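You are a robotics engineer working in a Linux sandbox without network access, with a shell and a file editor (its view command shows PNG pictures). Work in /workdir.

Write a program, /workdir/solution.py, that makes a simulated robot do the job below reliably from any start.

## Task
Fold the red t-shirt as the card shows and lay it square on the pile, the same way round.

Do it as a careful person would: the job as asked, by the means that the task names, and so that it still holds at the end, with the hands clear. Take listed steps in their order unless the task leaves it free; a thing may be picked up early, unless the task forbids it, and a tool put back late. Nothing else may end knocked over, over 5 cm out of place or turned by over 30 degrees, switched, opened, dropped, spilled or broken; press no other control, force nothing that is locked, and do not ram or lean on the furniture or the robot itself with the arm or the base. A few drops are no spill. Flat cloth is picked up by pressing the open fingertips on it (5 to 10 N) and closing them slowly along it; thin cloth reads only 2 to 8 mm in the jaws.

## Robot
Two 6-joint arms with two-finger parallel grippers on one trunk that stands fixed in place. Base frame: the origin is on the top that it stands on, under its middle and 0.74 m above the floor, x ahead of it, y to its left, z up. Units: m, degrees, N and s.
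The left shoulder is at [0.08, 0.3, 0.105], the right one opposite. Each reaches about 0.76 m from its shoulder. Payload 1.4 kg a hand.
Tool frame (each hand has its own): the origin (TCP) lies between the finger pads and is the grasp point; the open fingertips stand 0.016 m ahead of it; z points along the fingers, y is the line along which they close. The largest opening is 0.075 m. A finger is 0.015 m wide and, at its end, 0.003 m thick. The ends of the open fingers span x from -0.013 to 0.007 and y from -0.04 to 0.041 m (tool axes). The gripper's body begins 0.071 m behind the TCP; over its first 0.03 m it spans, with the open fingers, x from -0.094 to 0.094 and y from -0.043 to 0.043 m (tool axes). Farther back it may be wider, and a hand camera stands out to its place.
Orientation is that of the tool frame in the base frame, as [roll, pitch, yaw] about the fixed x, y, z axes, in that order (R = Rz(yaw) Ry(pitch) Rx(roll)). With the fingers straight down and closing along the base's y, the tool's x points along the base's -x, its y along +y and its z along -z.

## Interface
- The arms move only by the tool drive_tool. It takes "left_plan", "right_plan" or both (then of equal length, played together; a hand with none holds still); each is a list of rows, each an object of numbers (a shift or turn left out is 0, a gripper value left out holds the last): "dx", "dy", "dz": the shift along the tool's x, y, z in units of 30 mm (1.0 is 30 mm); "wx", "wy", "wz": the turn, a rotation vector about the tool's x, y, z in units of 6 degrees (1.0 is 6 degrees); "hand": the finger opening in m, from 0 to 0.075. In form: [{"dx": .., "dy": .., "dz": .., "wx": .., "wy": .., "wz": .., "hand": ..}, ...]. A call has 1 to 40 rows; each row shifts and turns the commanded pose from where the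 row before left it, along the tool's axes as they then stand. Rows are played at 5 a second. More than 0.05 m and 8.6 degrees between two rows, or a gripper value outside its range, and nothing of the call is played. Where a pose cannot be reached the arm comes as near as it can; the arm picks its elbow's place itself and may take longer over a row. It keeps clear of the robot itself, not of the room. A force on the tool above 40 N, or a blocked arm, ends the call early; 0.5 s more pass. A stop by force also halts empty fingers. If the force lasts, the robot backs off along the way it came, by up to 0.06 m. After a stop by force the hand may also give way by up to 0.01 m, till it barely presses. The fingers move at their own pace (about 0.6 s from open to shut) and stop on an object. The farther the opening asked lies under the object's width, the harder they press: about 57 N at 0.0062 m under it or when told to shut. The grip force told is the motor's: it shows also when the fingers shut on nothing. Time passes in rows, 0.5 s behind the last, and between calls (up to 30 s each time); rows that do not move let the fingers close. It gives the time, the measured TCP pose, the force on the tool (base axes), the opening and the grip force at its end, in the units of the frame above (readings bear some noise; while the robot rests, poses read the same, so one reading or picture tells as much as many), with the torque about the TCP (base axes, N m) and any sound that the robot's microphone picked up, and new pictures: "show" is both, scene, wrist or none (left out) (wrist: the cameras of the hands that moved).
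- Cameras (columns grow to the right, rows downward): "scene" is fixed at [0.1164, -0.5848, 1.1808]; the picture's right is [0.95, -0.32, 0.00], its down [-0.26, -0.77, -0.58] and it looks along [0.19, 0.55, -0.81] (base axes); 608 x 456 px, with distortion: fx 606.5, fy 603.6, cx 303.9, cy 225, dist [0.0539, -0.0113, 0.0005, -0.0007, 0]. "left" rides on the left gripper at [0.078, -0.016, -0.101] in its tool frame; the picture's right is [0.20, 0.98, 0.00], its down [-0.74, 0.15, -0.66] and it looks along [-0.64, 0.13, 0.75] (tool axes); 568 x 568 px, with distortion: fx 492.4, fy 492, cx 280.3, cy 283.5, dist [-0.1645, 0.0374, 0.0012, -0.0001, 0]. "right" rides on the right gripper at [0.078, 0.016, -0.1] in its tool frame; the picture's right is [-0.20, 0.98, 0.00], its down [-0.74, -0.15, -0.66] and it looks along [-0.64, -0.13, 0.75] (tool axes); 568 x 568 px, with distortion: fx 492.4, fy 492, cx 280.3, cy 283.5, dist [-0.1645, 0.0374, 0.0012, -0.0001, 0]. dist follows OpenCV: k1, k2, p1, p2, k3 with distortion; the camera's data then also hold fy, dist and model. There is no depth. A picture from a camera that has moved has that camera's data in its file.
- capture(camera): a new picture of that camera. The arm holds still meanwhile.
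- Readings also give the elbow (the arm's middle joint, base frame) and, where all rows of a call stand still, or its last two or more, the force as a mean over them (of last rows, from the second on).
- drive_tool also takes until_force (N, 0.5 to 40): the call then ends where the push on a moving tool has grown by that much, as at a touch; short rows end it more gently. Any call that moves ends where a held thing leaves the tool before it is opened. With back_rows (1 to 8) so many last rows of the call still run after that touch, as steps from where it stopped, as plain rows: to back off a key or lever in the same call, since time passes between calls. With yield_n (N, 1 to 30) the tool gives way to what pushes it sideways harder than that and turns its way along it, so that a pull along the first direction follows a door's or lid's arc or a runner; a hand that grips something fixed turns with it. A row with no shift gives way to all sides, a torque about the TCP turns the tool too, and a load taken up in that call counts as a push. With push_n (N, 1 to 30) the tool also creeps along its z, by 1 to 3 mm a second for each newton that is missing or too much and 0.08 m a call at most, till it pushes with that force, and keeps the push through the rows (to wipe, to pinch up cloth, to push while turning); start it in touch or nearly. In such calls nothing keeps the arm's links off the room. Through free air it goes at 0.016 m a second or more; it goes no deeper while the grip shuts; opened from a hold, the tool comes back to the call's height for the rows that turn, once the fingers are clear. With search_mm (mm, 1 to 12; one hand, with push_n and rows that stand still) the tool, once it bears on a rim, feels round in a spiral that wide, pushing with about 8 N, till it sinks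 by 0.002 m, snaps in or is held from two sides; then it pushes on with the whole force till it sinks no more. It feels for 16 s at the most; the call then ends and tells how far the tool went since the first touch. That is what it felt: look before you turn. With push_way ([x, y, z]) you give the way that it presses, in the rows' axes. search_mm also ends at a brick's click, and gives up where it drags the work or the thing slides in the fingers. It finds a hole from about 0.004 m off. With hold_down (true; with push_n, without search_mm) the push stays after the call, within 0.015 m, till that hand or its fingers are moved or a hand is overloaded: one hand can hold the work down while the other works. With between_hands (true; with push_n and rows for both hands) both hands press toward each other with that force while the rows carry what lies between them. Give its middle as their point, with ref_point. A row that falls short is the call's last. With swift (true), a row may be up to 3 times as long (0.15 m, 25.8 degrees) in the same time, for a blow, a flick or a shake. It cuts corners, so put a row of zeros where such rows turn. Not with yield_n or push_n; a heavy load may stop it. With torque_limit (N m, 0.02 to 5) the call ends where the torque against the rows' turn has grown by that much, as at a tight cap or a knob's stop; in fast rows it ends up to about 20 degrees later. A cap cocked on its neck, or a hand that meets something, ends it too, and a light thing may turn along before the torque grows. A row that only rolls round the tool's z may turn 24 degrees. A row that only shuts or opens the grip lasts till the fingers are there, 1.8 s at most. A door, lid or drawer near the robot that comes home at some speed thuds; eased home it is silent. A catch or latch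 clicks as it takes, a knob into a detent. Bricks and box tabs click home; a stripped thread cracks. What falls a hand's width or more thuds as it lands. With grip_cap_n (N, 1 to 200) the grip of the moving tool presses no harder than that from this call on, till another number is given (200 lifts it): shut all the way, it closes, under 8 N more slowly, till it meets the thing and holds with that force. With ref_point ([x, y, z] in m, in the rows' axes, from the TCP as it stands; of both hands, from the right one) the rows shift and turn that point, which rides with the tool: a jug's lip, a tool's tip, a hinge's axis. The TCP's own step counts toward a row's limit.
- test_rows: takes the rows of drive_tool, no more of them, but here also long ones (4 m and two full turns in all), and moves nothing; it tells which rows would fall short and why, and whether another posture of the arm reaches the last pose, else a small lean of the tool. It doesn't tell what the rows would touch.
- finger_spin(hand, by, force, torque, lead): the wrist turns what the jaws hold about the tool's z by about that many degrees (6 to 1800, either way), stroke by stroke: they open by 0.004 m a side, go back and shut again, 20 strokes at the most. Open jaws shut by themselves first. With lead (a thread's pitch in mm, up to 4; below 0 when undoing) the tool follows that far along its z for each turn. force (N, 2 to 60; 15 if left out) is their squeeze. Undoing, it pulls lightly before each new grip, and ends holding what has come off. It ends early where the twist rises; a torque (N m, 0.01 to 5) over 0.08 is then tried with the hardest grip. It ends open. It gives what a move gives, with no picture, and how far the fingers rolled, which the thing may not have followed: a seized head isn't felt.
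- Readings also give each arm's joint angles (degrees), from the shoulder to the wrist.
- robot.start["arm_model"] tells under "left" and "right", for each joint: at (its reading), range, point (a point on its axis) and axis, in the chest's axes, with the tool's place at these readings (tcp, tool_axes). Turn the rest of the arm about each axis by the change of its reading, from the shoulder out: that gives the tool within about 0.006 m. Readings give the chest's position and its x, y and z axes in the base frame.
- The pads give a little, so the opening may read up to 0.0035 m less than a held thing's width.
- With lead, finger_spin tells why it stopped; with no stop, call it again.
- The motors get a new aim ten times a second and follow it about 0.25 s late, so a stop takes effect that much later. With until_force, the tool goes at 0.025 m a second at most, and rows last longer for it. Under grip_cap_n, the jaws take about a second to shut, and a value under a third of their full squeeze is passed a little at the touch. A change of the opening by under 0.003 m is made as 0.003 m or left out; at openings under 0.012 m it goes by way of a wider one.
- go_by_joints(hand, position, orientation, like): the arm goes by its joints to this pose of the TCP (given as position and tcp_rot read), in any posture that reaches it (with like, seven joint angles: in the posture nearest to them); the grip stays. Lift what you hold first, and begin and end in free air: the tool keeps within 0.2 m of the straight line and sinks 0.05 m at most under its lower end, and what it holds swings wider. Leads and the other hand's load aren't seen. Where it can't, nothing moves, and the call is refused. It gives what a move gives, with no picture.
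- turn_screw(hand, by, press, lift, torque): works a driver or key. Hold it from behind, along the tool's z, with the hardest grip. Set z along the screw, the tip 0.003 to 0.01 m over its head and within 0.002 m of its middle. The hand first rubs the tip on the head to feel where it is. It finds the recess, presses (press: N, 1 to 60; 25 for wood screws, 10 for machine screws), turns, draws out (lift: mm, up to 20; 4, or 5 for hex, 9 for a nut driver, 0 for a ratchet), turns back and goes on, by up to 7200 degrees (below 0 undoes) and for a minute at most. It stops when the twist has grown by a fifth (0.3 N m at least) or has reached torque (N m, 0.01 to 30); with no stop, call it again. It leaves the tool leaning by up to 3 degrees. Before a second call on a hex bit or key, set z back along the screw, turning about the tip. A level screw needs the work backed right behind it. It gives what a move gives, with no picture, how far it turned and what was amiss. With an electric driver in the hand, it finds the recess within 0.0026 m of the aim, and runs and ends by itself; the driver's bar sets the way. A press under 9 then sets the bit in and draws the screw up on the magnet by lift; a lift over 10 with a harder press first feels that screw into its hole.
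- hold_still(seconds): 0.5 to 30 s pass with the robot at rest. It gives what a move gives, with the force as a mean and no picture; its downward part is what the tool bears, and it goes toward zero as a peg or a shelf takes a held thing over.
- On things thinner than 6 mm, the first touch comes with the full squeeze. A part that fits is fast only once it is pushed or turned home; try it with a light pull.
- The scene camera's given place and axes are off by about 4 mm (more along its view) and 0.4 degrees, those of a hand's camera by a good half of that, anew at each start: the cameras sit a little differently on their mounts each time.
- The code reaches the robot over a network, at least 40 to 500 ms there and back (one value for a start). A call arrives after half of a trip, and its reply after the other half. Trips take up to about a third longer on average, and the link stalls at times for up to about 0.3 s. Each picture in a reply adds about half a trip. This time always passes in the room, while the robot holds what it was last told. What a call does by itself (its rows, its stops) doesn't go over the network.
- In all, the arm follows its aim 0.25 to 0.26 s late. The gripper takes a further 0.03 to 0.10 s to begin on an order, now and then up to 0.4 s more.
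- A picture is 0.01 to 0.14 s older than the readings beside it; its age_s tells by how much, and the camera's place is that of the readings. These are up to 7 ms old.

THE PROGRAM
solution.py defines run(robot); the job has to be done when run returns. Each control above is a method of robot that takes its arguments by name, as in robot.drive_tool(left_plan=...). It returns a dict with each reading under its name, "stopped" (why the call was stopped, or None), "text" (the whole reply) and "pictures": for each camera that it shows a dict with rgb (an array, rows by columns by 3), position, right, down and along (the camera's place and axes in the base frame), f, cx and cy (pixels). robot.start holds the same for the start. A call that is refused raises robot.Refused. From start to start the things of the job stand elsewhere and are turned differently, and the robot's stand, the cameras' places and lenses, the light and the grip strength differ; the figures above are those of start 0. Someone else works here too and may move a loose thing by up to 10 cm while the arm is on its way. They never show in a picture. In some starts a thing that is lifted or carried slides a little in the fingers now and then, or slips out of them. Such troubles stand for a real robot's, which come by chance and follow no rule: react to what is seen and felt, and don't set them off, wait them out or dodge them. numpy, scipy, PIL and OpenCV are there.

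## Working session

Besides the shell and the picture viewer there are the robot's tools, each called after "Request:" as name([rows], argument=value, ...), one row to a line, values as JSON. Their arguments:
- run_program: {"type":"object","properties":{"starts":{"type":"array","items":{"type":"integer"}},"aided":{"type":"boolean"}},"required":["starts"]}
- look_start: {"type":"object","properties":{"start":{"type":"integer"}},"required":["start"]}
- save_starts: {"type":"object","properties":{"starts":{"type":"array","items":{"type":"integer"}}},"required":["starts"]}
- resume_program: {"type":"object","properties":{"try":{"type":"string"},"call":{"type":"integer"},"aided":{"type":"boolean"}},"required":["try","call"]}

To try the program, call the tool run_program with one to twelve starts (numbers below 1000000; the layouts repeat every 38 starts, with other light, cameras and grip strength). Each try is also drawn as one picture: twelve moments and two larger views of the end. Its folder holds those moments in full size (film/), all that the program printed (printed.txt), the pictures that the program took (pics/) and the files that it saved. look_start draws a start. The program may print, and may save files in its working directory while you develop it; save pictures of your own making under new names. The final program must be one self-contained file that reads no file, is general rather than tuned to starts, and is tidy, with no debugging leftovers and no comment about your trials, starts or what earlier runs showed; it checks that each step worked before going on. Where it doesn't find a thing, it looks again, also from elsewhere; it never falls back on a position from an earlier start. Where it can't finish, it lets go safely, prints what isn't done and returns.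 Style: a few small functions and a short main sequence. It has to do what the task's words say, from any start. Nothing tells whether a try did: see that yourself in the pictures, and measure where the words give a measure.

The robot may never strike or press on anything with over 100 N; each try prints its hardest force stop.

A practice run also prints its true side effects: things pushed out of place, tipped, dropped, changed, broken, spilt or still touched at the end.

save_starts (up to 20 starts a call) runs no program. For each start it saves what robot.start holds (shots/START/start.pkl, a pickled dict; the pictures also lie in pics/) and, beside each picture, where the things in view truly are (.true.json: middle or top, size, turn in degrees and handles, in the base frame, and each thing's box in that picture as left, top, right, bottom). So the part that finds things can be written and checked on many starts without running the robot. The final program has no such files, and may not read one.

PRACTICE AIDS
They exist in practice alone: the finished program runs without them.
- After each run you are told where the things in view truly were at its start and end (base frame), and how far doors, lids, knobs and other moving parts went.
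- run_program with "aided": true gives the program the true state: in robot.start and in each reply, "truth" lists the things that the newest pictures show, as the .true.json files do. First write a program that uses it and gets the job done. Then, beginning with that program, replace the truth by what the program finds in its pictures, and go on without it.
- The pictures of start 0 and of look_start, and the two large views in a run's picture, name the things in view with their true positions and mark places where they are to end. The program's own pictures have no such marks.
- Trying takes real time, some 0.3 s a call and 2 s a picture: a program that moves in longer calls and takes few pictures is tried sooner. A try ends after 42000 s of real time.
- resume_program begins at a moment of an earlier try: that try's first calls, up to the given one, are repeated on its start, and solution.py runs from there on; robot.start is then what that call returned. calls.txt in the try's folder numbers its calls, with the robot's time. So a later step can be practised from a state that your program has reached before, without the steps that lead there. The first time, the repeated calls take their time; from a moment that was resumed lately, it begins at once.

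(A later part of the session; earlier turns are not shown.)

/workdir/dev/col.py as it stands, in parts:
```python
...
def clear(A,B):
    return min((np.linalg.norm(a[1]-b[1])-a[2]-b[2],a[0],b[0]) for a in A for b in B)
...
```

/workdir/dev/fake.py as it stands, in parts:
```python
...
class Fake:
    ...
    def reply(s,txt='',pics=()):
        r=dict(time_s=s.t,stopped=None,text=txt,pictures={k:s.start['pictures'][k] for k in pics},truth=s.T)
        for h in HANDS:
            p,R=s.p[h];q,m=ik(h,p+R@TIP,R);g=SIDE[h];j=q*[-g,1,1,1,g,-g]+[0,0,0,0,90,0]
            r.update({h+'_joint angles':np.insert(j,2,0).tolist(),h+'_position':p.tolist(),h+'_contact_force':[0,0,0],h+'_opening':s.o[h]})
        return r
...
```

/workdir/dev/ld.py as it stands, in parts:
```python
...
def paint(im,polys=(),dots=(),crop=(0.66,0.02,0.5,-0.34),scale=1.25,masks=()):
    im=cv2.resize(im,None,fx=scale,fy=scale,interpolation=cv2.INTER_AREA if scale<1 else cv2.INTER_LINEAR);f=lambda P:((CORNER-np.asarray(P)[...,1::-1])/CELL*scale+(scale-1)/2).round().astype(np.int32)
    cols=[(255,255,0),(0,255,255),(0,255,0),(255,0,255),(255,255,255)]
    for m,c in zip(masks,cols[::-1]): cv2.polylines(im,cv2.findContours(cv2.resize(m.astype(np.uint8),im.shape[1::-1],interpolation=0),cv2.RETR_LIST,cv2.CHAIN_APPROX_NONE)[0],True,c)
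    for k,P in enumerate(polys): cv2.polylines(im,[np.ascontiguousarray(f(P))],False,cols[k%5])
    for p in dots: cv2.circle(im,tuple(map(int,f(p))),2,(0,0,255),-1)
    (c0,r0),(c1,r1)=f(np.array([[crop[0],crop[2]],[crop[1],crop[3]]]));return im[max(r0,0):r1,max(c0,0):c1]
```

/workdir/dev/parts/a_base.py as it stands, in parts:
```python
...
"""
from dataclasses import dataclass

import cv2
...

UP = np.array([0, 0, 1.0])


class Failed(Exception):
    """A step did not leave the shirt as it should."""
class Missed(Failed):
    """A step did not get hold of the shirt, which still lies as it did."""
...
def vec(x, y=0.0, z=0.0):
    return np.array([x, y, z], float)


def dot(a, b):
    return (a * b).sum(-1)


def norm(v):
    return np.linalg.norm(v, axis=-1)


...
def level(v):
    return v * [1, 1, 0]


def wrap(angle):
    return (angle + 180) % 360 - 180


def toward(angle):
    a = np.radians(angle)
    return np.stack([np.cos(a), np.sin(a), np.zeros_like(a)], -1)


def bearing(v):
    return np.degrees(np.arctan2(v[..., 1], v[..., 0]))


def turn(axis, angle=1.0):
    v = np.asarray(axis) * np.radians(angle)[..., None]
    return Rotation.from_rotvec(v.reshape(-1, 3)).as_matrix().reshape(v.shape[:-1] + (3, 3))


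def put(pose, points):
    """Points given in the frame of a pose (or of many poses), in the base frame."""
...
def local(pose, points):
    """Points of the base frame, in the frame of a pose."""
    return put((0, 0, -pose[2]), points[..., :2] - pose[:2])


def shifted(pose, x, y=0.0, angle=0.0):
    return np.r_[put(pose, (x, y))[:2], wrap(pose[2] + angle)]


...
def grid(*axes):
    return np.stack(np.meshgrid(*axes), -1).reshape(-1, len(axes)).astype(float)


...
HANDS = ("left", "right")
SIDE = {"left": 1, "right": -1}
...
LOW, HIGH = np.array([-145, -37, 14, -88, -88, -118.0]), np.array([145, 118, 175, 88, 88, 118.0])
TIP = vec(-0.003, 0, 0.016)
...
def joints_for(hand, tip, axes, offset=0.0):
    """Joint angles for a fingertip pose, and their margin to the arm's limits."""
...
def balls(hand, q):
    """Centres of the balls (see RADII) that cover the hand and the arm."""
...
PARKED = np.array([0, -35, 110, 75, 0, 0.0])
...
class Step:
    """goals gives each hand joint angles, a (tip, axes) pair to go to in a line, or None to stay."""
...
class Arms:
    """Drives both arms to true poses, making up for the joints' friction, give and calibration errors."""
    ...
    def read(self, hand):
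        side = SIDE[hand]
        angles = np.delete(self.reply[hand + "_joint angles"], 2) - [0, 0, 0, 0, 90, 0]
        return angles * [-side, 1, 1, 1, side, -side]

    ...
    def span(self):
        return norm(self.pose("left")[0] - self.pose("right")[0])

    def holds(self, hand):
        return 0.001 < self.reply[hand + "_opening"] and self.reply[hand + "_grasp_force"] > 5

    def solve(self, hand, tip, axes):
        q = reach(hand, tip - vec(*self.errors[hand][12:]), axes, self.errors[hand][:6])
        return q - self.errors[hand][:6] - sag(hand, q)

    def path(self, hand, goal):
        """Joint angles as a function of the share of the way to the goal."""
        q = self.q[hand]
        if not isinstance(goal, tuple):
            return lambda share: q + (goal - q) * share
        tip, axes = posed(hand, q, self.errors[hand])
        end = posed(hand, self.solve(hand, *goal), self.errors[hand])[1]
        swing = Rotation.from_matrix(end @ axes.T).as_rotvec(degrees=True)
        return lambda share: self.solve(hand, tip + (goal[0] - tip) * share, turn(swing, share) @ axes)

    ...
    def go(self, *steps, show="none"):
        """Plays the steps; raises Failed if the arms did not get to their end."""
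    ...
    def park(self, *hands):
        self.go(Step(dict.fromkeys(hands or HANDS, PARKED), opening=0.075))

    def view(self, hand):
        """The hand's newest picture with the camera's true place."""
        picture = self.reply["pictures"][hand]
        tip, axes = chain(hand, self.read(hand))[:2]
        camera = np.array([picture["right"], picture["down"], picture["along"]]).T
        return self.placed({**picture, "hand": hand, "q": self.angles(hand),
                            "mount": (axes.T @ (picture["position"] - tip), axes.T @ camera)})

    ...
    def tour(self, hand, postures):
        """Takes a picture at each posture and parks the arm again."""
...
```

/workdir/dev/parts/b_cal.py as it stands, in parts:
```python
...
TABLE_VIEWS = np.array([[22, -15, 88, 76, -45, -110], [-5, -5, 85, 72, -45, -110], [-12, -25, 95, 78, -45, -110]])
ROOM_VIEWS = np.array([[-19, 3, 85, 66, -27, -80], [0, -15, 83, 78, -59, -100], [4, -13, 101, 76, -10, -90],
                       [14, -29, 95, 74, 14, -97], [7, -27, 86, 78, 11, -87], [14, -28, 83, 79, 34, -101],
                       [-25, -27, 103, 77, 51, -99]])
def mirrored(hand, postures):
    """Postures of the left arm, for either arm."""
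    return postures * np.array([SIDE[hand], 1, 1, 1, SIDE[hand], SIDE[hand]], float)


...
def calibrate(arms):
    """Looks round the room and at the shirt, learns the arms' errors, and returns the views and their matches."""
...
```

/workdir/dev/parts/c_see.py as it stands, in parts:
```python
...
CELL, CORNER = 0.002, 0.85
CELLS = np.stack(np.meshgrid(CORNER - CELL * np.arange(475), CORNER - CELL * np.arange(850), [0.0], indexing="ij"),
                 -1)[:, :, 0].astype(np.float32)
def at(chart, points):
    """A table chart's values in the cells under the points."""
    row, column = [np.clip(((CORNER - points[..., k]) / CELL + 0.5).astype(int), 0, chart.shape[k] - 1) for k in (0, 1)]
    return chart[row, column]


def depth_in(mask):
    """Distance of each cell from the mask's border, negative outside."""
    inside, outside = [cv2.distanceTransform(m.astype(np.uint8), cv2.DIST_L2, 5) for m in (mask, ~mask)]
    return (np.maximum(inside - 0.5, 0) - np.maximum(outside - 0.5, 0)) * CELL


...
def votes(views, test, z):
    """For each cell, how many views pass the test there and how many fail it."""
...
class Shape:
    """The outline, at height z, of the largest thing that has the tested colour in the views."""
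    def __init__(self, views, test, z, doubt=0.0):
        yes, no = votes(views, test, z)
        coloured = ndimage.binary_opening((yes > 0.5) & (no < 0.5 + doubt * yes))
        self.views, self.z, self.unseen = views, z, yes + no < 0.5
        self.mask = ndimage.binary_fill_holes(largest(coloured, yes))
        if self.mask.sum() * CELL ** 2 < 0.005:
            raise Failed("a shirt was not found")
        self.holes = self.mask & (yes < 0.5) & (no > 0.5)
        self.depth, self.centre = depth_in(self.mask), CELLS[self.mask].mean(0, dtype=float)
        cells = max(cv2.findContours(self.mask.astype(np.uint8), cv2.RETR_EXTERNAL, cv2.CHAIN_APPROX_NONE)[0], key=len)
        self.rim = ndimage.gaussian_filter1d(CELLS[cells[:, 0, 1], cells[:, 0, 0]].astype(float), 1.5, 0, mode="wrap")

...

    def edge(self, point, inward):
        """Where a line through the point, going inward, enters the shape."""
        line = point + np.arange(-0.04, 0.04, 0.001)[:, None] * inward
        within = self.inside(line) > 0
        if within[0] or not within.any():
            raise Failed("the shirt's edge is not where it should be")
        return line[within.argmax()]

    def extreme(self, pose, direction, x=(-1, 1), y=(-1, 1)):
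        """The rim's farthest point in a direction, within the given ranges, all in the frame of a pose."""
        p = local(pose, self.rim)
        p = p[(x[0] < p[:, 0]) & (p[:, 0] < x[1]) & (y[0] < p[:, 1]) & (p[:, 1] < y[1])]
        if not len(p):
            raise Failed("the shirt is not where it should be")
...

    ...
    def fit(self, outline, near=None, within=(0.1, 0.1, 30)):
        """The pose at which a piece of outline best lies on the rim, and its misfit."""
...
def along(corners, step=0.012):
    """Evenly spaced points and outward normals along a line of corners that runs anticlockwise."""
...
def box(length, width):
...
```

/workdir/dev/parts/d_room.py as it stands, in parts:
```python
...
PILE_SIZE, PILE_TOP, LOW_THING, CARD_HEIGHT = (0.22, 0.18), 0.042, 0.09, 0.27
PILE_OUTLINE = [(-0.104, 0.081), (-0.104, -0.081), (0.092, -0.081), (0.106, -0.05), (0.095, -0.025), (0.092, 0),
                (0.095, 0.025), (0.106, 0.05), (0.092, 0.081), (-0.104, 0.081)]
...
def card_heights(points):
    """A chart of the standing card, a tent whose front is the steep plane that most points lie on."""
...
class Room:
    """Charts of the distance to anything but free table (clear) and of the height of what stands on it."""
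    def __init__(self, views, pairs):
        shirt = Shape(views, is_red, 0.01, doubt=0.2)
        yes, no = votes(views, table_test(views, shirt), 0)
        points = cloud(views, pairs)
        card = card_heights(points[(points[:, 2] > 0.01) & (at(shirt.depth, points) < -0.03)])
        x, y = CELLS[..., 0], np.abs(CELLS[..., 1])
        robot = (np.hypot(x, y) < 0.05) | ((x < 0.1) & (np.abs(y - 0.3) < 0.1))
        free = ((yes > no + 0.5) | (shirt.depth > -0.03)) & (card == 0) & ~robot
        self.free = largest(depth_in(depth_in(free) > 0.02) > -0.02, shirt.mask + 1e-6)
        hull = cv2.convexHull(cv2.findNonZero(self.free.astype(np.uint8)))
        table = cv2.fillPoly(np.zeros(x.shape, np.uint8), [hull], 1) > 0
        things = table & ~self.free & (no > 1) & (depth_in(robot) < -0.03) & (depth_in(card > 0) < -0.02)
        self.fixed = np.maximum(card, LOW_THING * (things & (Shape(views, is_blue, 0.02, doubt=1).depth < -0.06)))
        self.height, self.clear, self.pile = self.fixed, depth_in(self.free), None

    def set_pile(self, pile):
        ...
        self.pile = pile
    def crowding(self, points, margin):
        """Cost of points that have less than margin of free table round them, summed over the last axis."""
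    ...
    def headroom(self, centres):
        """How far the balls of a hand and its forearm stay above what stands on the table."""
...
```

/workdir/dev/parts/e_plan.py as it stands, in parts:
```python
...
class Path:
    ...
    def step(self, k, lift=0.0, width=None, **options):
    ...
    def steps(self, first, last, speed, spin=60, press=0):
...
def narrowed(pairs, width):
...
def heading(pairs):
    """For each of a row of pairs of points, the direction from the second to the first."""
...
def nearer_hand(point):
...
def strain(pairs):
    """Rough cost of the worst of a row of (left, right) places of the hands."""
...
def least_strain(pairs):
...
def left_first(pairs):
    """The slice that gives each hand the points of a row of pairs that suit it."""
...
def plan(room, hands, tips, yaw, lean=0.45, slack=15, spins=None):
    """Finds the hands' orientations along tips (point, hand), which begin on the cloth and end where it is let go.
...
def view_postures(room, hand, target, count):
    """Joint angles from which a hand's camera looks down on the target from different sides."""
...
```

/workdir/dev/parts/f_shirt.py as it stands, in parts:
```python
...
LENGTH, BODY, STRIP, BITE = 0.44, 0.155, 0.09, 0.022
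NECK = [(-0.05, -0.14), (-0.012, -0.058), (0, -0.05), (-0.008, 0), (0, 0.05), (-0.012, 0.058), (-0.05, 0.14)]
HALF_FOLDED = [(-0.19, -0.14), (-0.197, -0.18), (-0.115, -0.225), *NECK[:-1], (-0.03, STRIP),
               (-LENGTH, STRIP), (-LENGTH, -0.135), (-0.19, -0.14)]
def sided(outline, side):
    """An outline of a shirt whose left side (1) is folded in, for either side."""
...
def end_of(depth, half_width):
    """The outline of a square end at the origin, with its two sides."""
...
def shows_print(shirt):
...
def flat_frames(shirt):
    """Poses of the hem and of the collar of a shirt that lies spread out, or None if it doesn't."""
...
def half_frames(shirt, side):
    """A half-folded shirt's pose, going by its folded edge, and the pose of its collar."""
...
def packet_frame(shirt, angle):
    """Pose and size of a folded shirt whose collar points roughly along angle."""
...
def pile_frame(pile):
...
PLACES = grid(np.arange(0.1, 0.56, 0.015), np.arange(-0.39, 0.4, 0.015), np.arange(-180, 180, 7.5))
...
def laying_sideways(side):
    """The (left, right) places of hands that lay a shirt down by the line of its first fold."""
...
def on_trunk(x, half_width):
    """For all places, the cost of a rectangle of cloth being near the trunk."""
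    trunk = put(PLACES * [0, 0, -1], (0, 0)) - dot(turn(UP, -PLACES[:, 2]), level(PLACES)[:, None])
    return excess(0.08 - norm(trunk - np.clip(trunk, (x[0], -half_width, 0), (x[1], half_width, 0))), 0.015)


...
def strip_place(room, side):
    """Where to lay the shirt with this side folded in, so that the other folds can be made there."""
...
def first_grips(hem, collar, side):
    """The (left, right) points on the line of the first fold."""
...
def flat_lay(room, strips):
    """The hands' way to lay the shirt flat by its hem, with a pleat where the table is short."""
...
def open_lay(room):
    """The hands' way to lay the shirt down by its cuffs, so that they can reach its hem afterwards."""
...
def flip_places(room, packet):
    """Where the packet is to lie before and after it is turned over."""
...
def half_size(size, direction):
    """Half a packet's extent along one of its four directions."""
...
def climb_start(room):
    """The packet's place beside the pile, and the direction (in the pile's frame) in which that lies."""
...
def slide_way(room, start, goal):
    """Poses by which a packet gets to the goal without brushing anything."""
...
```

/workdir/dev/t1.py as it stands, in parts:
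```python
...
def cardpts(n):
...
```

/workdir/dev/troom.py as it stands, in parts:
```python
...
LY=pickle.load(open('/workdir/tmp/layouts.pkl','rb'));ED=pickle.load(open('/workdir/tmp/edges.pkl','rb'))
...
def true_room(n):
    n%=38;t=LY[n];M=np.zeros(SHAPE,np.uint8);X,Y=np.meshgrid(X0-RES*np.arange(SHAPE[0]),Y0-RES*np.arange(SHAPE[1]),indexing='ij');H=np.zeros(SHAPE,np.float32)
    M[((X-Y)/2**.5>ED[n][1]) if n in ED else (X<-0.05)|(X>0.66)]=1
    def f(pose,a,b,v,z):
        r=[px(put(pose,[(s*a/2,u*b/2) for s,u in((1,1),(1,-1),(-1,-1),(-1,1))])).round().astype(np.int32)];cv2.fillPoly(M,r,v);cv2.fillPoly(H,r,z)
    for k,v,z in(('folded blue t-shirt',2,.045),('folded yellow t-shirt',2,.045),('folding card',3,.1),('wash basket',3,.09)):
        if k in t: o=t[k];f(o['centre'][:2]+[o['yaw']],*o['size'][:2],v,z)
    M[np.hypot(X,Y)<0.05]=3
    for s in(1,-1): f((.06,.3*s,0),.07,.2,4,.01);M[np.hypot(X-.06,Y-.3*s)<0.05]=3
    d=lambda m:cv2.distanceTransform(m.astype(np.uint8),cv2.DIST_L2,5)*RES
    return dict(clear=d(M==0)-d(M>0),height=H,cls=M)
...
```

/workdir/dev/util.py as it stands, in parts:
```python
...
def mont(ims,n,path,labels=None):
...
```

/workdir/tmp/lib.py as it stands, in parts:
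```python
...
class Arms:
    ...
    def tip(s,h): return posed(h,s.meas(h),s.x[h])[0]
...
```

View /workdir/tmp/t.png

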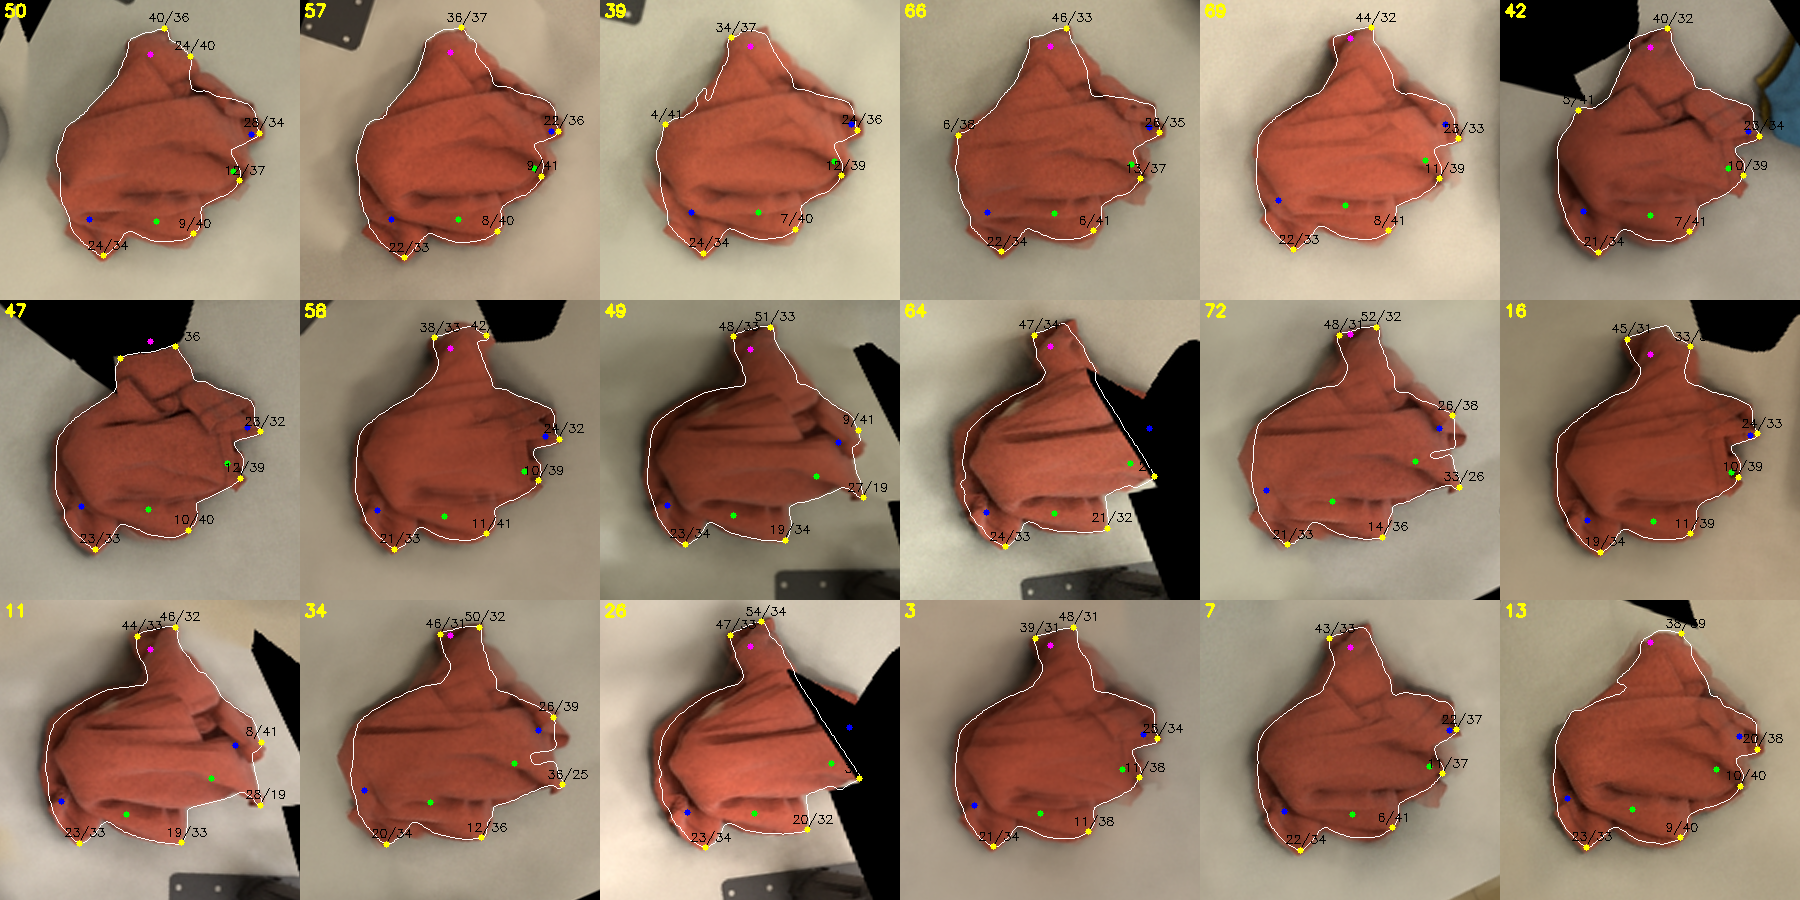

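```bash
cd /workdir/dev; cat > parts/g_moves.py <<'E'
# ----------------------------------------------------------------------------------------------------- looking

def close_views(arms, room, target, count):
    hand = nearer_hand(target)
    return arms.tour(hand, view_postures(room, hand, target, count))


def wide_views(arms, postures):
    return [view for hand in HANDS for view in arms.tour(hand, mirrored(hand, postures))]


def find(arms, room, views, test, z):
    """The shape of a shirt, with more looks where the views miss it or cut it off."""
    try:
        shape = Shape(views, test, z, doubt=0.1)
    except Failed:
        views = views + wide_views(arms, np.r_[TABLE_VIEWS, ROOM_VIEWS])
        shape = Shape(views, test, z, doubt=0.3)
    for _ in range(3):
        blind = shape.rim[at(depth_in(shape.unseen), shape.rim) > -0.008]
        if len(blind) < 3:
            break
        views = views + close_views(arms, room, blind[len(blind) // 2], 1)
        shape = Shape(views, test, z, doubt=0.1)
    return shape


def survey(arms, room, z=0.004):
    return find(arms, room, wide_views(arms, TABLE_VIEWS), is_red, z)


def inspect(arms, room, near, test, z):
    """The shape of a folded shirt, seen from right above it."""
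    for _ in range(3):
        shape = find(arms, room, close_views(arms, room, vec(*near[:2], z), 3), test, z)
        if norm(shape.centre[:2] - near[:2]) < 0.05:
            break
        near = shape.centre
    return shape


def find_packet(arms, room, near, under=0.0):
    shirt = inspect(arms, room, near, is_red, under + 0.012)
    return shirt, *packet_frame(shirt, near[2])


def find_pile(arms, room, near):
    room.set_pile(pile_frame(inspect(arms, room, near, is_blue, 0.035)))


# ---------------------------------------------------------------------------------------------- handling cloth

def press_on(arms, shirt, path, opening, force):
    """Sets the open fingertips on the path's first point, unless the shirt has been moved."""
    if path.cost.max() > 150:
        raise Failed("the hands cannot make the next move")
    arms.go(Step({hand: arms.solve(hand, *goal) for hand, goal in path.step(0).goals.items()}, opening), show="wrist")
    if shirt.strayed([arms.view(hand) for hand in path.hands]) > 0.2:
        raise Missed("the shirt has been moved")
    arms.go(path.step(1, 0.03, speed=0.2), path.step(1, 0.002, rows=2), path.step(1, rows=1, press=force))


def pinch(arms, shirt, path, opening=0.036, force=6):
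    press_on(arms, shirt, path, opening, force)
    arms.go(Step(dict.fromkeys(path.hands), 0), path.step(1, 0.02, rows=2))
    if not all(map(arms.holds, path.hands)):
        raise Missed("the fingers shut on no cloth")


def carry(arms, path, first, last, speed):
    arms.go(*path.steps(first, last, speed))
    if not all(map(arms.holds, path.hands)):
        raise Failed("the cloth slipped out of the fingers")


def let_go(arms, path, opening=0.02):
    arms.go(Step(dict.fromkeys(path.hands), opening), path.step(-2, speed=0.08), path.step(-1))
    arms.park()


def tighten(arms, path, k, lag):
    """Draws the hands apart at a point of the path until the cloth holds them back; returns their distance."""
    for width in np.arange(arms.span() + 0.015, 0.55, 0.015):
        arms.go(path.step(k, width=width, speed=0.2))
        if width - arms.span() > lag:
            break
    return arms.span()


def hang_and_lay(arms, room, shirt, grips, yaw, lay, opening=0.036, slack=15, lag=0.015):
    """Pinches the shirt at grips, lets it hang from a taut edge and lays it down along lay."""
    def planned(way, spins=None):
        halfway = level(0.65 * grips + 0.35 * lay[0]) + lay[0, 0, 2] / 2 * UP
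        loose = min(norm(grips[0] - grips[1]), norm(lay[0, 0] - lay[0, 1]))
        tips = np.r_[[grips], narrowed(np.array([halfway, lay[0]]), loose), way]
        return plan(room, HANDS, tips, yaw + heading(tips) - heading(tips)[0], slack=slack, spins=spins)

    path = planned(lay)
    pinch(arms, shirt, path, opening)
    carry(arms, path, 2, 4, 0.2)
    path = planned(narrowed(lay, tighten(arms, path, 3, lag) - 0.002), path.spins)
    for first, last, speed in ((4, 5, 0.1), (5, 6, 0.1), (6, -2, 0.13)):
        carry(arms, path, first, last, speed)
    let_go(arms, path)
    return path.tips[-3]


def fold_over(arms, room, shirt, points, inward, land, speed, lean):
    """Pinches the shirt's edge near two points and folds it over; land tells where the held cloth goes."""
    edge = np.array([shirt.edge(point, inward) for point in points])
    tips = arc(edge + BITE * inward, land(edge + BITE * inward))
    tips[0] = edge + 0.01 * inward
    path = plan(room, HANDS, tips[:, left_first(tips)], bearing(inward) + 90, lean)
    pinch(arms, shirt, path)
    carry(arms, path, 2, 5, speed)
    carry(arms, path, 5, -2, speed)
    let_go(arms, path)


def slide(arms, room, shirt, start, goal):
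    """Presses the open fingertips on the packet's middle and slides it over the table."""
    way = slide_way(room, start, goal)
    path = min((plan(room, (hand,), level(way)[:, None], way[:, 2:] + 90, 0, 90) for hand in HANDS),
               key=lambda option: option.cost.sum())
    press_on(arms, shirt, path, 0.075, 5)
    arms.go(*path.steps(2, -2, 0.08, spin=40, press=5))
    arms.go(path.step(-3, 0.04), path.step(-1))
    arms.park()


def put_down(arms, room):
    """Lays whatever the hands hold up on free table, lets go and parks them."""
    poses = {hand: arms.pose(hand) for hand in HANDS}
    lifted = [hand for hand in HANDS if arms.holds(hand) and poses[hand][0][2] > 0.05]
    for z in (0.25, 0.04) if lifted else ():
        spots = {hand: room.middle + vec(0, 0.12 * SIDE[hand] * (len(lifted) - 1), z) for hand in lifted}
        with suppress(Failed):
            arms.go(Step({hand: (spots[hand], poses[hand][1]) if hand in lifted else PARKED for hand in HANDS},
                         speed=0.15))
    low = {hand: (level(tip) + HOVER * UP, axes) for hand in HANDS for tip, axes in [arms.pose(hand)] if tip[2] < HOVER}
    with suppress(Failed):
        arms.go(Step(dict.fromkeys(HANDS), 0.04), Step(low, speed=0.15))
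    with suppress(Failed):
        arms.park()


@contextmanager
def may_miss(arms, room):
    """Lets go after a missed hold, so that the step can be tried again."""
    try:
        yield
    except Missed as trouble:
        print("Looking again:", trouble)
        put_down(arms, room)


def persistent(step):
    """Repeats a step, which begins with a look, while it misses its hold."""
    def tries(arms, room, *known):
        for _ in range(3):
            with may_miss(arms, room):
                return step(arms, room, *known)
        raise Failed("the fingers got no hold of the shirt")
    return tries


E
cat > parts/h_job.py <<'E'
# ----------------------------------------------------------------------------------------------------- the job

def far_corners(room, shirt, held):
    """Two corners of a crumpled shirt that lie far apart, other than its collar and the pair held last."""
    points, outward, _ = shirt.tips()
    if len(points) < 2:
        points, outward = along(shirt.rim, 0.05)
    pairs = points[grid(range(len(points)), range(len(points))).astype(int)]
    pairs = np.swapaxes(pairs.reshape(len(points), len(points), 2, 3), 0, 1)
    apart = norm(points[:, None] - points)
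    doubt = room.crowding(points[:, None], 0.015) / 30
    if shirt.mask.sum() * CELL ** 2 < 0.05:
        tail = at(depth_in(shirt.depth > 0.05), points).argmin()
        doubt += apart[tail] < 0.05
    worth = apart - least_strain(pairs[:, :, None]) / 300 - (apart < 0.1)
    if held is not None:
        again = norm(level(points[:, None] - held)).min(1) < 0.07
        worth -= again[:, None] & again
    first = (worth.max(1) - doubt).argmax()
    both = [first, (worth[first] - doubt).argmax()]
    return points[both], outward[both]


def lay_by_corners(arms, room, shirt, held):
    corners, outward = far_corners(room, shirt, held)
    order = left_first(corners[None])
    return hang_and_lay(arms, room, shirt, (corners - 0.018 * outward)[order], bearing(outward)[order],
                        room.open_lay, opening=0.045, slack=45, lag=0.025)


def lay_by_hem(arms, room, shirt, hem):
    inward = toward(hem[2])
    grips = np.array([shirt.edge(point, inward) + 0.01 * inward for point in put(hem, [(0, 0.13), (0, -0.13)])])
    return hang_and_lay(arms, room, shirt, grips[left_first(grips[None])], hem[2] + 90, room.flat_lay)


def spread_out(arms, room):
    """Hangs the shirt from far corners until its hem shows, and lays it flat by the hem."""
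    held, by_hem = None, 0
    for _ in range(10):
        shirt = survey(arms, room)
        frames = flat_frames(shirt)
        if frames:
            return shirt, *frames
        hem, miss = shirt.fit(end_of(0.11, BODY))
        with may_miss(arms, room):
            by_hem = by_hem + 1 if miss < 0.25 and by_hem < 2 else 0
            held = lay_by_hem(arms, room, shirt, hem) if by_hem else lay_by_corners(arms, room, shirt, held)
    raise Failed("the shirt would not lie flat")


def lay_over(arms, room, shirt, hem, collar, side):
    """Hangs the shirt from the line of a side fold and lays it on its other face, with that side folded in."""
    inward = toward(np.array([collar[2] + 180, hem[2]]))[::side]
    edge = np.array([shirt.edge(*line) for line in zip(first_grips(hem, collar, side), inward)])
    grips = edge + np.array([[0.02], [0.01]])[::side] * inward
    yaw = np.array([collar[2], hem[2] + 90])[::side]
    hang_and_lay(arms, room, shirt, grips, yaw, put(room.strips[side][0], laying_sideways(side)))


@persistent
def turn_flat_shirt(arms, room):
    """Spreads the shirt and turns it over once; returns the side that is folded in and whether it is face down."""
    shirt, hem, collar = spread_out(arms, room)
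    grips = {side: first_grips(hem, collar, side) for side in room.strips}
    side = min(grips, key=lambda s: room.strips[s][1] + 2 * strain(grips[s][None]) + room.crowding(grips[s], 0.04))
    lay_over(arms, room, shirt, hem, collar, side)
    return side, shows_print(shirt)


def fold_sides(arms, room, side, face_down):
    """Turns the shirt over till it is face down with one side folded in well, then folds in the other side."""
    for _ in range(6):
        shirt = survey(arms, room)
        pose, collar = half_frames(shirt, side)
        off_middle = -side * local(pose, collar)[1]
        with may_miss(arms, room):
            if face_down and abs(off_middle) < 0.02:
                return fold_second_side(arms, room, shirt, pose, side, np.clip(off_middle, -0.003, 0.003))
            border = shirt.extreme(pose, (0, -side), x=(0.02 - LENGTH, 0.06 - LENGTH))[1]
            lay_over(arms, room, shirt, shifted(pose, -LENGTH, border + side * BODY), collar, side)
            face_down = not face_down
    raise Failed("the collar would not come to the middle")


def fold_second_side(arms, room, shirt, pose, side, wider):
    """Folds the hem's corner and the sleeve over; returns the pose of the strip."""
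    hem = shirt.extreme(pose, (-1, -side), x=(-1, -0.3)) + vec(0.018)
    cuff = shirt.extreme(pose, (0.3, -side), x=(-0.25, 1)) + vec(-0.018, side * 0.01)
    line = -side * (STRIP + 2 * wider + 0.002)

    def land(points):
        return put(pose, local(pose, points) * [1, -1, 1] + vec(0, 2 * line, 0.008))

    fold_over(arms, room, shirt, put(pose, [hem, cuff]), toward(pose[2] + 90 * side), land, 0.1, 0.9)
    return shifted(pose, 0, -side * wider)


@persistent
def fold_hem(arms, room, near):
    """Folds the hem up to the collar; returns the pose of the packet."""
    shirt = survey(arms, room, 0.006)
    hem, miss = shirt.fit(end_of(LENGTH - 0.04, STRIP), shifted(near, -LENGTH), (0.03, 0.03, 8))
    if miss > 0.5 or np.abs(local(hem, shirt.rim)[:, 1]).max() > STRIP + 0.03:
        raise Failed("the sides are not folded in straight")
    corners = np.array([shirt.extreme(hem, (-1, side), x=(-1, 0.1)) - vec(0, 0.022 * side) for side in (1, -1)])
    top = shirt.extreme(hem, (1, 0))[0]
    land = put(hem, (corners - corners.mean(0)) * [0, 1, 0] + vec(top - 0.025 - BITE, 0, 0.02))
    fold_over(arms, room, shirt, put(hem, corners), toward(hem[2]), lambda _: land, 0.13, 0.45)
    return shifted(hem, top - PILE_SIZE[0] / 2)


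def bring(arms, room, near, goal, within):
    """Slides the packet until it lies within (distance, angle) of the goal; returns its shape, pose and size."""
    for _ in range(5):
        shirt, near, size = find_packet(arms, room, near)
        if norm(near[:2] - goal[:2]) < within[0] and abs(wrap(near[2] - goal[2])) < within[1]:
            return shirt, near, size
        with may_miss(arms, room):
            slide(arms, room, shirt, near, goal)
            near = goal
    raise Failed("the folded shirt would not slide into place")


@persistent
def turn_packet_over(arms, room, near, end):
    """Lifts the packet by its fold and lays it down with the collar on top."""
    shirt, pose, size = bring(arms, room, near, near, (0.04, 20))
    inward = toward(pose[2])
    grips = np.array([shirt.edge(point, inward) for point in put(pose, [(-size[0] / 2, y) for y in (0.068, -0.068)])])
    way = ((0.14, 0.23), (0.11, 0.19), (0.04, 0.155), (-0.02, 0.095), (-0.07, 0.035), (-0.09, 0.014))
    tips = np.r_[[grips + x * inward + z * UP for x, z in ((0.012, 0.001), (0.042, 0.1), (0.072, 0.23))],
                 put(end, [[(x, y, z) for y in (-0.068, 0.068)] for x, z in way])]
    tips = tips[:, left_first(tips[:1])]
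    path = plan(room, HANDS, tips, heading(tips), lean=1.0)
    pinch(arms, shirt, path, 0.05, 8)
    for first, last, speed in ((2, 5, 0.12), (5, 7, 0.1), (7, -2, 0.1)):
        carry(arms, path, first, last, speed)
    let_go(arms, path, 0.025)


def draw_onto_pile(arms, room, shirt, pose, size, direction):
    """Lifts the packet by the edge next to the pile, draws it across the pile and lowers it."""
    half, inward = half_size(size, direction), toward(pose[2] + direction)
    edge = shirt.edge(level(pose) - half * inward, inward)
    way = ((0.125, 0.12), (0.045, 0.12), (0.015, 0.095), (0.003, 0.075), (0, 0.064))
    tips = np.r_[[edge + 0.018 * inward + 0.001 * UP, edge + 0.04 * inward + 0.108 * UP],
                 put(shifted(room.pile, 0, 0, direction), [(x + 0.027 - half, 0, z) for x, z in way])]
    yaw = direction + 90 + room.pile[2] + wrap(pose[2] - room.pile[2]) * (np.arange(len(tips)) < 2)
    path = plan(room, (nearer_hand(room.pile),), tips[:, None], yaw[:, None], 0, 0)
    pinch(arms, shirt, path, 0.06, 8)
    for first, last, speed in ((2, 4, 0.1), (4, 5, 0.07), (5, -2, 0.07)):
        carry(arms, path, first, last, speed)
    let_go(arms, path, 0.025)


def lay_on_pile(arms, room, near):
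    for _ in range(4):
        start, direction = climb_start(room)
        shirt, near, size = bring(arms, room, near, start, (0.01, 4))
        if not shows_print(shirt):
            raise Failed("the folded shirt does not lie with its front on top")
        before = room.pile
        find_pile(arms, room, before)
        if norm(room.pile[:2] - before[:2]) < 0.01 and abs(wrap(room.pile[2] - before[2])) < 4:
            with may_miss(arms, room):
                return draw_onto_pile(arms, room, shirt, near, size, direction)
    raise Failed("the folded shirt could not be taken onto the pile")


def flaws(arms, room):
    """What is wrong with the shirt on the pile."""
    _, pose, size = find_packet(arms, room, room.pile, PILE_TOP)
    corners = local(room.pile, put(pose, box(*size)))[:, :2]
    checks = {"its size differs from the pile's": np.abs(size - PILE_SIZE).max() > 0.017,
              "its edges are off the pile's": np.abs(corners - box(*PILE_SIZE)).max() > 0.025}
    return [flaw for flaw, found in checks.items() if found]


def explore(arms):
    """Calibrates the arms, charts the room and chooses the places to work at."""
    arms.park()
    views, pairs = calibrate(arms)
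    room = Room(views, pairs)
    find_pile(arms, room, Shape(views, is_blue, 0.02, doubt=1).centre)
    room.strips = {side: strip_place(room, side) for side in (1, -1)}
    room.open_lay, room.flat_lay = open_lay(room), flat_lay(room, room.strips)
    return room


def fold_and_stack(arms, room):
    side, face_down = turn_flat_shirt(arms, room)
    strip = fold_sides(arms, room, side, face_down)
    packet = fold_hem(arms, room, strip)
    before, after = flip_places(room, packet)
    bring(arms, room, packet, before, (0.03, 15))
    turn_packet_over(arms, room, before, after)
    lay_on_pile(arms, room, after)


def run(robot):
    arms = Arms(robot)
    try:
        room = explore(arms)
        for _ in range(ATTEMPTS):
            try:
                fold_and_stack(arms, room)
                break
            except Failed as trouble:
                print("Putting the shirt down:", trouble)
                put_down(arms, room)
        else:
            raise Failed("the shirt is not folded and on the pile")
        print("The shirt is on the pile.", *["Not right: " + flaw + "." for flaw in flaws(arms, room)])
    except Failed as trouble:
        print("Not done:", trouble)
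E
python3 - <<'E'
s=open('parts/a_base.py').read()
s=s.replace("from dataclasses import dataclass\n","from contextlib import contextmanager, suppress\nfrom dataclasses import dataclass\n")
s=s.replace("UP = np.array([0, 0, 1.0])\n","UP = np.array([0, 0, 1.0])\nATTEMPTS = 3\n")
s=s.replace("            return lambda share: q + (goal - q) * share\n","            return lambda share: q + (np.clip(goal, LOW + 1, HIGH - 1) - q) * share\n")
open('parts/a_base.py','w').write(s)
s=open('parts/c_see.py').read()
s=s.replace('''    def edge(self''','''    def strayed(self, views):
        """The share of the colour that newer views show near the shape, but well outside it."""
        yes = votes(views, self.test, self.z)[0]
        return yes[(-0.13 < self.depth) & (self.depth < -0.03)].sum() / (yes[self.depth > -0.13].sum() + 500)

    def edge(self''').replace("self.views, self.z, self.unseen = views, z, yes + no < 0.5","self.views, self.test, self.z, self.unseen = views, test, z, yes + no < 0.5")
open('parts/c_see.py','w').write(s)
s=open('parts/d_room.py').read()
s=s.replace("self.height, self.clear, self.pile = self.fixed, depth_in(self.free), None","self.height, self.clear, self.pile, self.middle = self.fixed, depth_in(self.free), None, shirt.centre")
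open('parts/d_room.py','w').write(s)
s=open('parts/h_job.py').read()
s=s.replace('''    pairs = points[grid(range(len(points)), range(len(points))).astype(int)]
    pairs = np.swapaxes(pairs.reshape(len(points), len(points), 2, 3), 0, 1)
''','''    pairs = np.stack(np.broadcast_arrays(points[:, None], points), 2)
''')
open('parts/h_job.py','w').write(s)
E
ls ../tmp | tr '\n' ' ' | cut -c1-900; cat t2.py
```

```text
006_start18.pkl 006_start3.pkl 008_0.pkl 008_12.pkl 008_15.pkl 008_26.pkl 008_28.pkl 008_34.pkl 008_4.pkl 008_7.pkl cal11.pkl cal13.pkl cal16.pkl cal26.pkl cal3.pkl cal34.pkl cal7.pkl cal8.pkl cams008.pkl card.png edges.pkl job.py layouts.pkl lib.py load.txt log.pkl m0.png m1.png m2.png m3.png m4.png pairs39.pkl pairs42.pkl pairs47.pkl pairs49.pkl pairs50.pkl pairs57.pkl pairs58.pkl pairs64.pkl pairs66.pkl pairs69.pkl pairs72.pkl plan.py room39.pkl room42.pkl room47.pkl room49.pkl room50.pkl room57.pkl room58.pkl room64.pkl room66.pkl room69.pkl room72.pkl rows.pkl see.py st11.pkl st13.pkl st15.pkl st16.pkl st17.pkl st18.pkl st21.pkl st26.pkl st3.pkl st34.pkl st7.pkl st8.pkl t.png t2.png tab.py util.py 
from ld import *
from t1 import cardpts
ims=[];lab=[];im2=[]
for n in (50,57,39,66,69,42,47,58,49,64,72):
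    D=load(f'022_start{n}');V=tours(D,'calibrate');pairs=pickle.load(open(f'/workdir/tmp/pairs{n}.pkl','rb'))
    room=Room(V,pairs);b=troom.LY[n%38]['folded blue t-shirt'];pile=np.r_[b['centre'][:2],b['yaw']+90]
    W=[unpack(D,v) for l in D['log'] if l['names'][:2]==['tour','run'] for v in l['pics'].values()] if n!=72 else V
    s=Shape(W,is_blue,.035);g,c=s.fit(PILE_OUTLINE);c2=s.fit(PILE_OUTLINE,shifted(g,0,0,180),(.01,.01,3))[1];room.set_pile(g);C=cardpts(n)
    g0,c0=Shape(V,is_blue,.035,.3).fit(PILE_OUTLINE)
    print(n,(local(pile,g)[:2]*1e3).round(),wrap(g[2]-pile[2]).round(1),round(c*1e3,1),round(c2*1e3,1),'far',(local(pile,g0)[:2]*1e3).round(),wrap(g0[2]-pile[2]).round(1),round(c0*1e3,1),'card clear',at(room.clear,C).max().round(3))
    o=troom.LY[n%38]['folding card'];ph=photo(V[:20],0);ph[...,2]=np.clip(ph[...,2]+room.height*500,0,255)
    ims.append(paint(ph,[put(g,PILE_OUTLINE),put(o['centre'][:2]+[o['yaw']],box(*o['size'][:2]))],crop=(.8,0,.8,-.4) if n not in(49,64,72) else (.8,0,.45,-.75),scale=.6,masks=[room.free]));lab.append(n)
    pickle.dump(room.__dict__,open(f'/workdir/tmp/room{n}.pkl','wb'))
    s=Shape(V,is_red,.008);P,O,sh=s.tips();t=troom.LY[n%38]['red t-shirt'];c=t['centre']
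    im=paint(photo(V[20:],.02),[s.rim]+[[p,p+o*(.45-w)*.15] for p,o,w in zip(P,O,sh)],t['own_corners'][2:],crop=(c[0]+.15,c[0]-.15,c[1]+.15,c[1]-.15),scale=2);im2.append(im)
mont(ims,4,'/workdir/tmp/t.png',lab);mont(im2,6,'/workdir/tmp/t2.png',lab)
```

```bash
cd /workdir/dev; cat t1.py | head -12; python3 - <<'E'
s=open('parts/f_shirt.py').read()
s=s.replace("trunk = put(PLACES * [0, 0, -1], (0, 0)) - dot(turn(UP, -PLACES[:, 2]), level(PLACES)[:, None])","trunk = -dot(turn(UP, -PLACES[:, 2]), level(PLACES)[:, None])")
open('parts/f_shirt.py','w').write(s)
E
cat > fk4.py <<'E'
# dry run of the parts with ideal silhouettes: python3 fk4.py layouts...
from ld import *
import fake as F0
from t1 import cardpts
S={};G=globals()
def poly_mask(P):
    m=np.zeros(CELLS.shape[:2],np.uint8);cv2.fillPoly(m,[((CORNER-np.asarray(P)[:,1::-1])/CELL).round().astype(np.int32)],1);return m>0
def votes(views,test,z):
    m=poly_mask(S['poly'] if test is is_red else put(S['pile'],PILE_OUTLINE))
    if test is is_red and S.get('up'): c=np.mean(S['poly'],0);m&=norm(level(CELLS-c))>.025
    return 3.*m,3.*~m
def collar_marks(pile,pose): return -abs(wrap(pose[2]-S['pile'][2]))
def calibrate(arms): return [],[]
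def true_init(s,views,pairs):
    n=S['n'];t=troom.LY[n];X,Y=CELLS[...,0],CELLS[...,1];off=((X-Y)/2**.5>troom.ED[n][1]) if n in troom.ED else (X<-.05)|(X>.66)
    o=t['wash basket'] if 'wash basket' in t else None;basket=poly_mask(put(o['centre'][:2]+[o['yaw']],box(*o['size'][:2]))) if o else off&False
    card=card_heights(cardpts(n));robot=(np.hypot(X,Y)<.05)|((X<.1)&(np.abs(np.abs(Y)-.3)<.1))
    s.free=~off&~basket&(card==0)&~robot;s.fixed=np.maximum(card,LOW_THING*basket);s.height=s.fixed;s.clear=depth_in(s.free);s.pile=None;s.middle=level(np.array(t['red t-shirt']['centre']));S['room']=s
Room.__init__=true_init
HALF=np.array(NECK[3:]+[(-.11,.24),(-.192,.195),(-.185,BODY),(-.42,BODY)]);TEE=np.r_[HALF,HALF[:0:-1]*[1,-1]]
def hook(name,f):
    g=G[name]
    def w(*a,**k): r=g(*a,**k);f(r,a);S['polys'].append(S['poly']);return r
    G[name]=w
def frame_of(r): return np.r_[r.mean(0)[:2],bearing(r[0]-r[1])-90]
def s1(r,a): S['poly']=put(frame_of(r),[(.28,.155),(.1,.155),(0,.22),(0,-.22),(.1,-.155),(.28,-.155)])
def s2(r,a): S['poly']=put(shifted(frame_of(r),.41),TEE);S['up']=S['flip']
def s3(r,a): S['poly']=put(a[1].strips[a[-1]][0],sided(HALF_FOLDED,a[-1]));S['up']=not S['up']
def s4(r,a): S['poly']=put(shifted(r,-.22),box(.44,.18))
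def s5(r,a): S['poly']=put(r,box(.22,.18))
def s6(r,a): S['poly']=put(a[-1],box(.22,.18))
def s7(r,a): S['poly']=put(a[-1],box(.22,.18));S['up']=True
def s8(r,a): S['poly']=put(S['pile'],box(.22,.18));S['txt']+=' dir %d aside %.2f'%(a[-1],local(shifted(S['pile'],0,0,a[-1]),a[3])[1])
for k,f in zip('lay_by_corners lay_by_hem lay_over fold_second_side fold_hem slide turn_packet_over draw_onto_pile'.split(),(s1,s2,s3,s4,s5,s6,s7,s8)): hook(k,f)
def tighten(arms,path,k,lag): w=norm(path.tips[4,0]-path.tips[4,1])+.016;arms.go(path.step(k,width=w));return w
_press=press_on
def press_on(arms,shirt,path,*a): S['txt']+=' %d'%path.cost.sum();_press(arms,shirt,path,*a)
Arms.holds=lambda s,h:s.reply[h+'_opening']<.001
class Fake(F0.Fake):
    def drive_tool(s,left_plan=None,right_plan=None,swift=False,show='none'):
        P={h+'_plan':p for h,p in zip(HANDS,(left_plan,right_plan)) if p};f=sys._getframe(2);tag=f.f_code.co_name+'<'+f.f_back.f_code.co_name
        for i in range(len(list(P.values())[0])):
            r=F0.Fake.drive_tool(s,**{k:p[i:i+1] for k,p in P.items()},swift=swift,show=show);s.t-=.7
            if r['text']: S['bad'].add(r['text'].replace('\n','+')+' '+tag)
            if 'room' in S:
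                for h in HANDS:
                    B=balls(h,s_q(s,h));d=S['room'].headroom(B);tip=s.p[h][0]+s.p[h][1]@TIP
                    if d<.005: S['bad'].add('ROOM %s %s'%(h,tag))
                    if tip[2]<.09 and f.f_code.co_name in('park','tour'): S['bad'].add('LOW %s %s'%(h,tag))
        s.t+=.7;s.calls=getattr(s,'calls',0)+1;return {**r,'text':''}
def s_q(s,h): p,R=s.p[h];return joints_for(h,p+R@TIP,R)[0]
ims=[];lab=[]
for a in sys.argv[1:]:
    n=int(a.rstrip('f'));t=troom.LY[n];b=t['folded blue t-shirt'];r=t['red t-shirt'];S.clear();g=np.r_[r['centre'][:2],bearing(np.array(r['neck'])-r['centre'])]
    S.update(n=n,flip=a[-1]=='f',pile=np.r_[b['centre'][:2],b['yaw']+90],txt='',bad=set(),polys=[],poly=put(g,[(.12,.01),(.11,.03),(.06,.05),(0,.09),(-.06,.08),(-.11,.045),(-.085,.02),(-.085,-.04),(-.03,-.085),(0,-.08),(.02,-.11),(.05,-.08),(.06,-.03),(.12,-.02)]))
    R=Fake(n);c=time.process_time();print('==',a,end=' ');run(R);print('   t %.0f calls %d cpu %.0f'%(R.t,R.calls,time.process_time()-c),S['txt'],*sorted(S['bad']),sep=' | ')
    room=S['room'];im=np.dstack([90*room.free+40]*3).astype(np.uint8);im[...,2]=np.clip(im[...,2]+room.height*600,0,255)
    ims.append(paint(im,[np.r_[p,p[:1]] for p in S['polys']],crop=(.75,-.02,.7,-.3) if S['pile'][1]>0 else (.75,-.02,.3,-.7),scale=.7));lab.append(a)
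mont(ims,5,'/workdir/tmp/t.png',lab)
E
time python3 fk4.py 18 2>&1 | tail -20
```

```text
import sys; sys.path.insert(0,'/workdir'); import solution as S, numpy as np, troom
def cardpts(n):
    o=troom.LY[n%38]['folding card'];a,b=o['size'][:2];g=S.grid(np.linspace(-.5,.5,43),np.linspace(-.5,.5,41))
    P=np.c_[g[:,0]*a,g[:,1]*b,.265*(1-2*np.abs(g[:,int(a>b)]))]
    return S.put(o['centre'][:2]+[o['yaw']],P)
if __name__=='__main__':
  W=[]
  for n in range(38):
    T=S.cKDTree(cardpts(n));m=[]
    for h in S.HANDS:
        st=np.array([0.6,25,76,79.6,0,0])
        Q=np.r_[[st,S.PARKED],S.mirrored(h,np.r_[S.TABLE_VIEWS,S.ROOM_VIEWS]),[S.PARKED],S.orbit(h,np.array(troom.LY[n]['red t-shirt']['centre'])),[S.PARKED]]
== 18 Not done: a shirt was not found
   t 37 calls 23 cpu 1 | 
Traceback (most recent call last):
  File "/workdir/dev/fk4.py", line 57, in <module>
    room=S['room'];im=np.dstack([90*room.free+40]*3).astype(np.uint8);im[...,2]=np.clip(im[...,2]+room.height*600,0,255)
         ~^^^^^^^^
KeyError: 'room'
real	0m0.989s
user	0m1.143s
sys	0m0.109s
```

```bash
cd /workdir/dev; sed -i 's/^from ld import \*$/exec(open("\/workdir\/dev\/ld.py").read())/' fk4.py; time python3 fk4.py 18 2>&1 | tail -20
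```

```text
== 18 The shirt is on the pile.
   t 337 calls 161 cpu 14 |  6 7 6 6 1 11 0 2 0 1 dir 90 aside 0.00 | ROOM left pinch<hang_and_lay | ROOM left press_on<press_on
real	0m14.732s
user	0m14.037s
sys	0m0.998s
```

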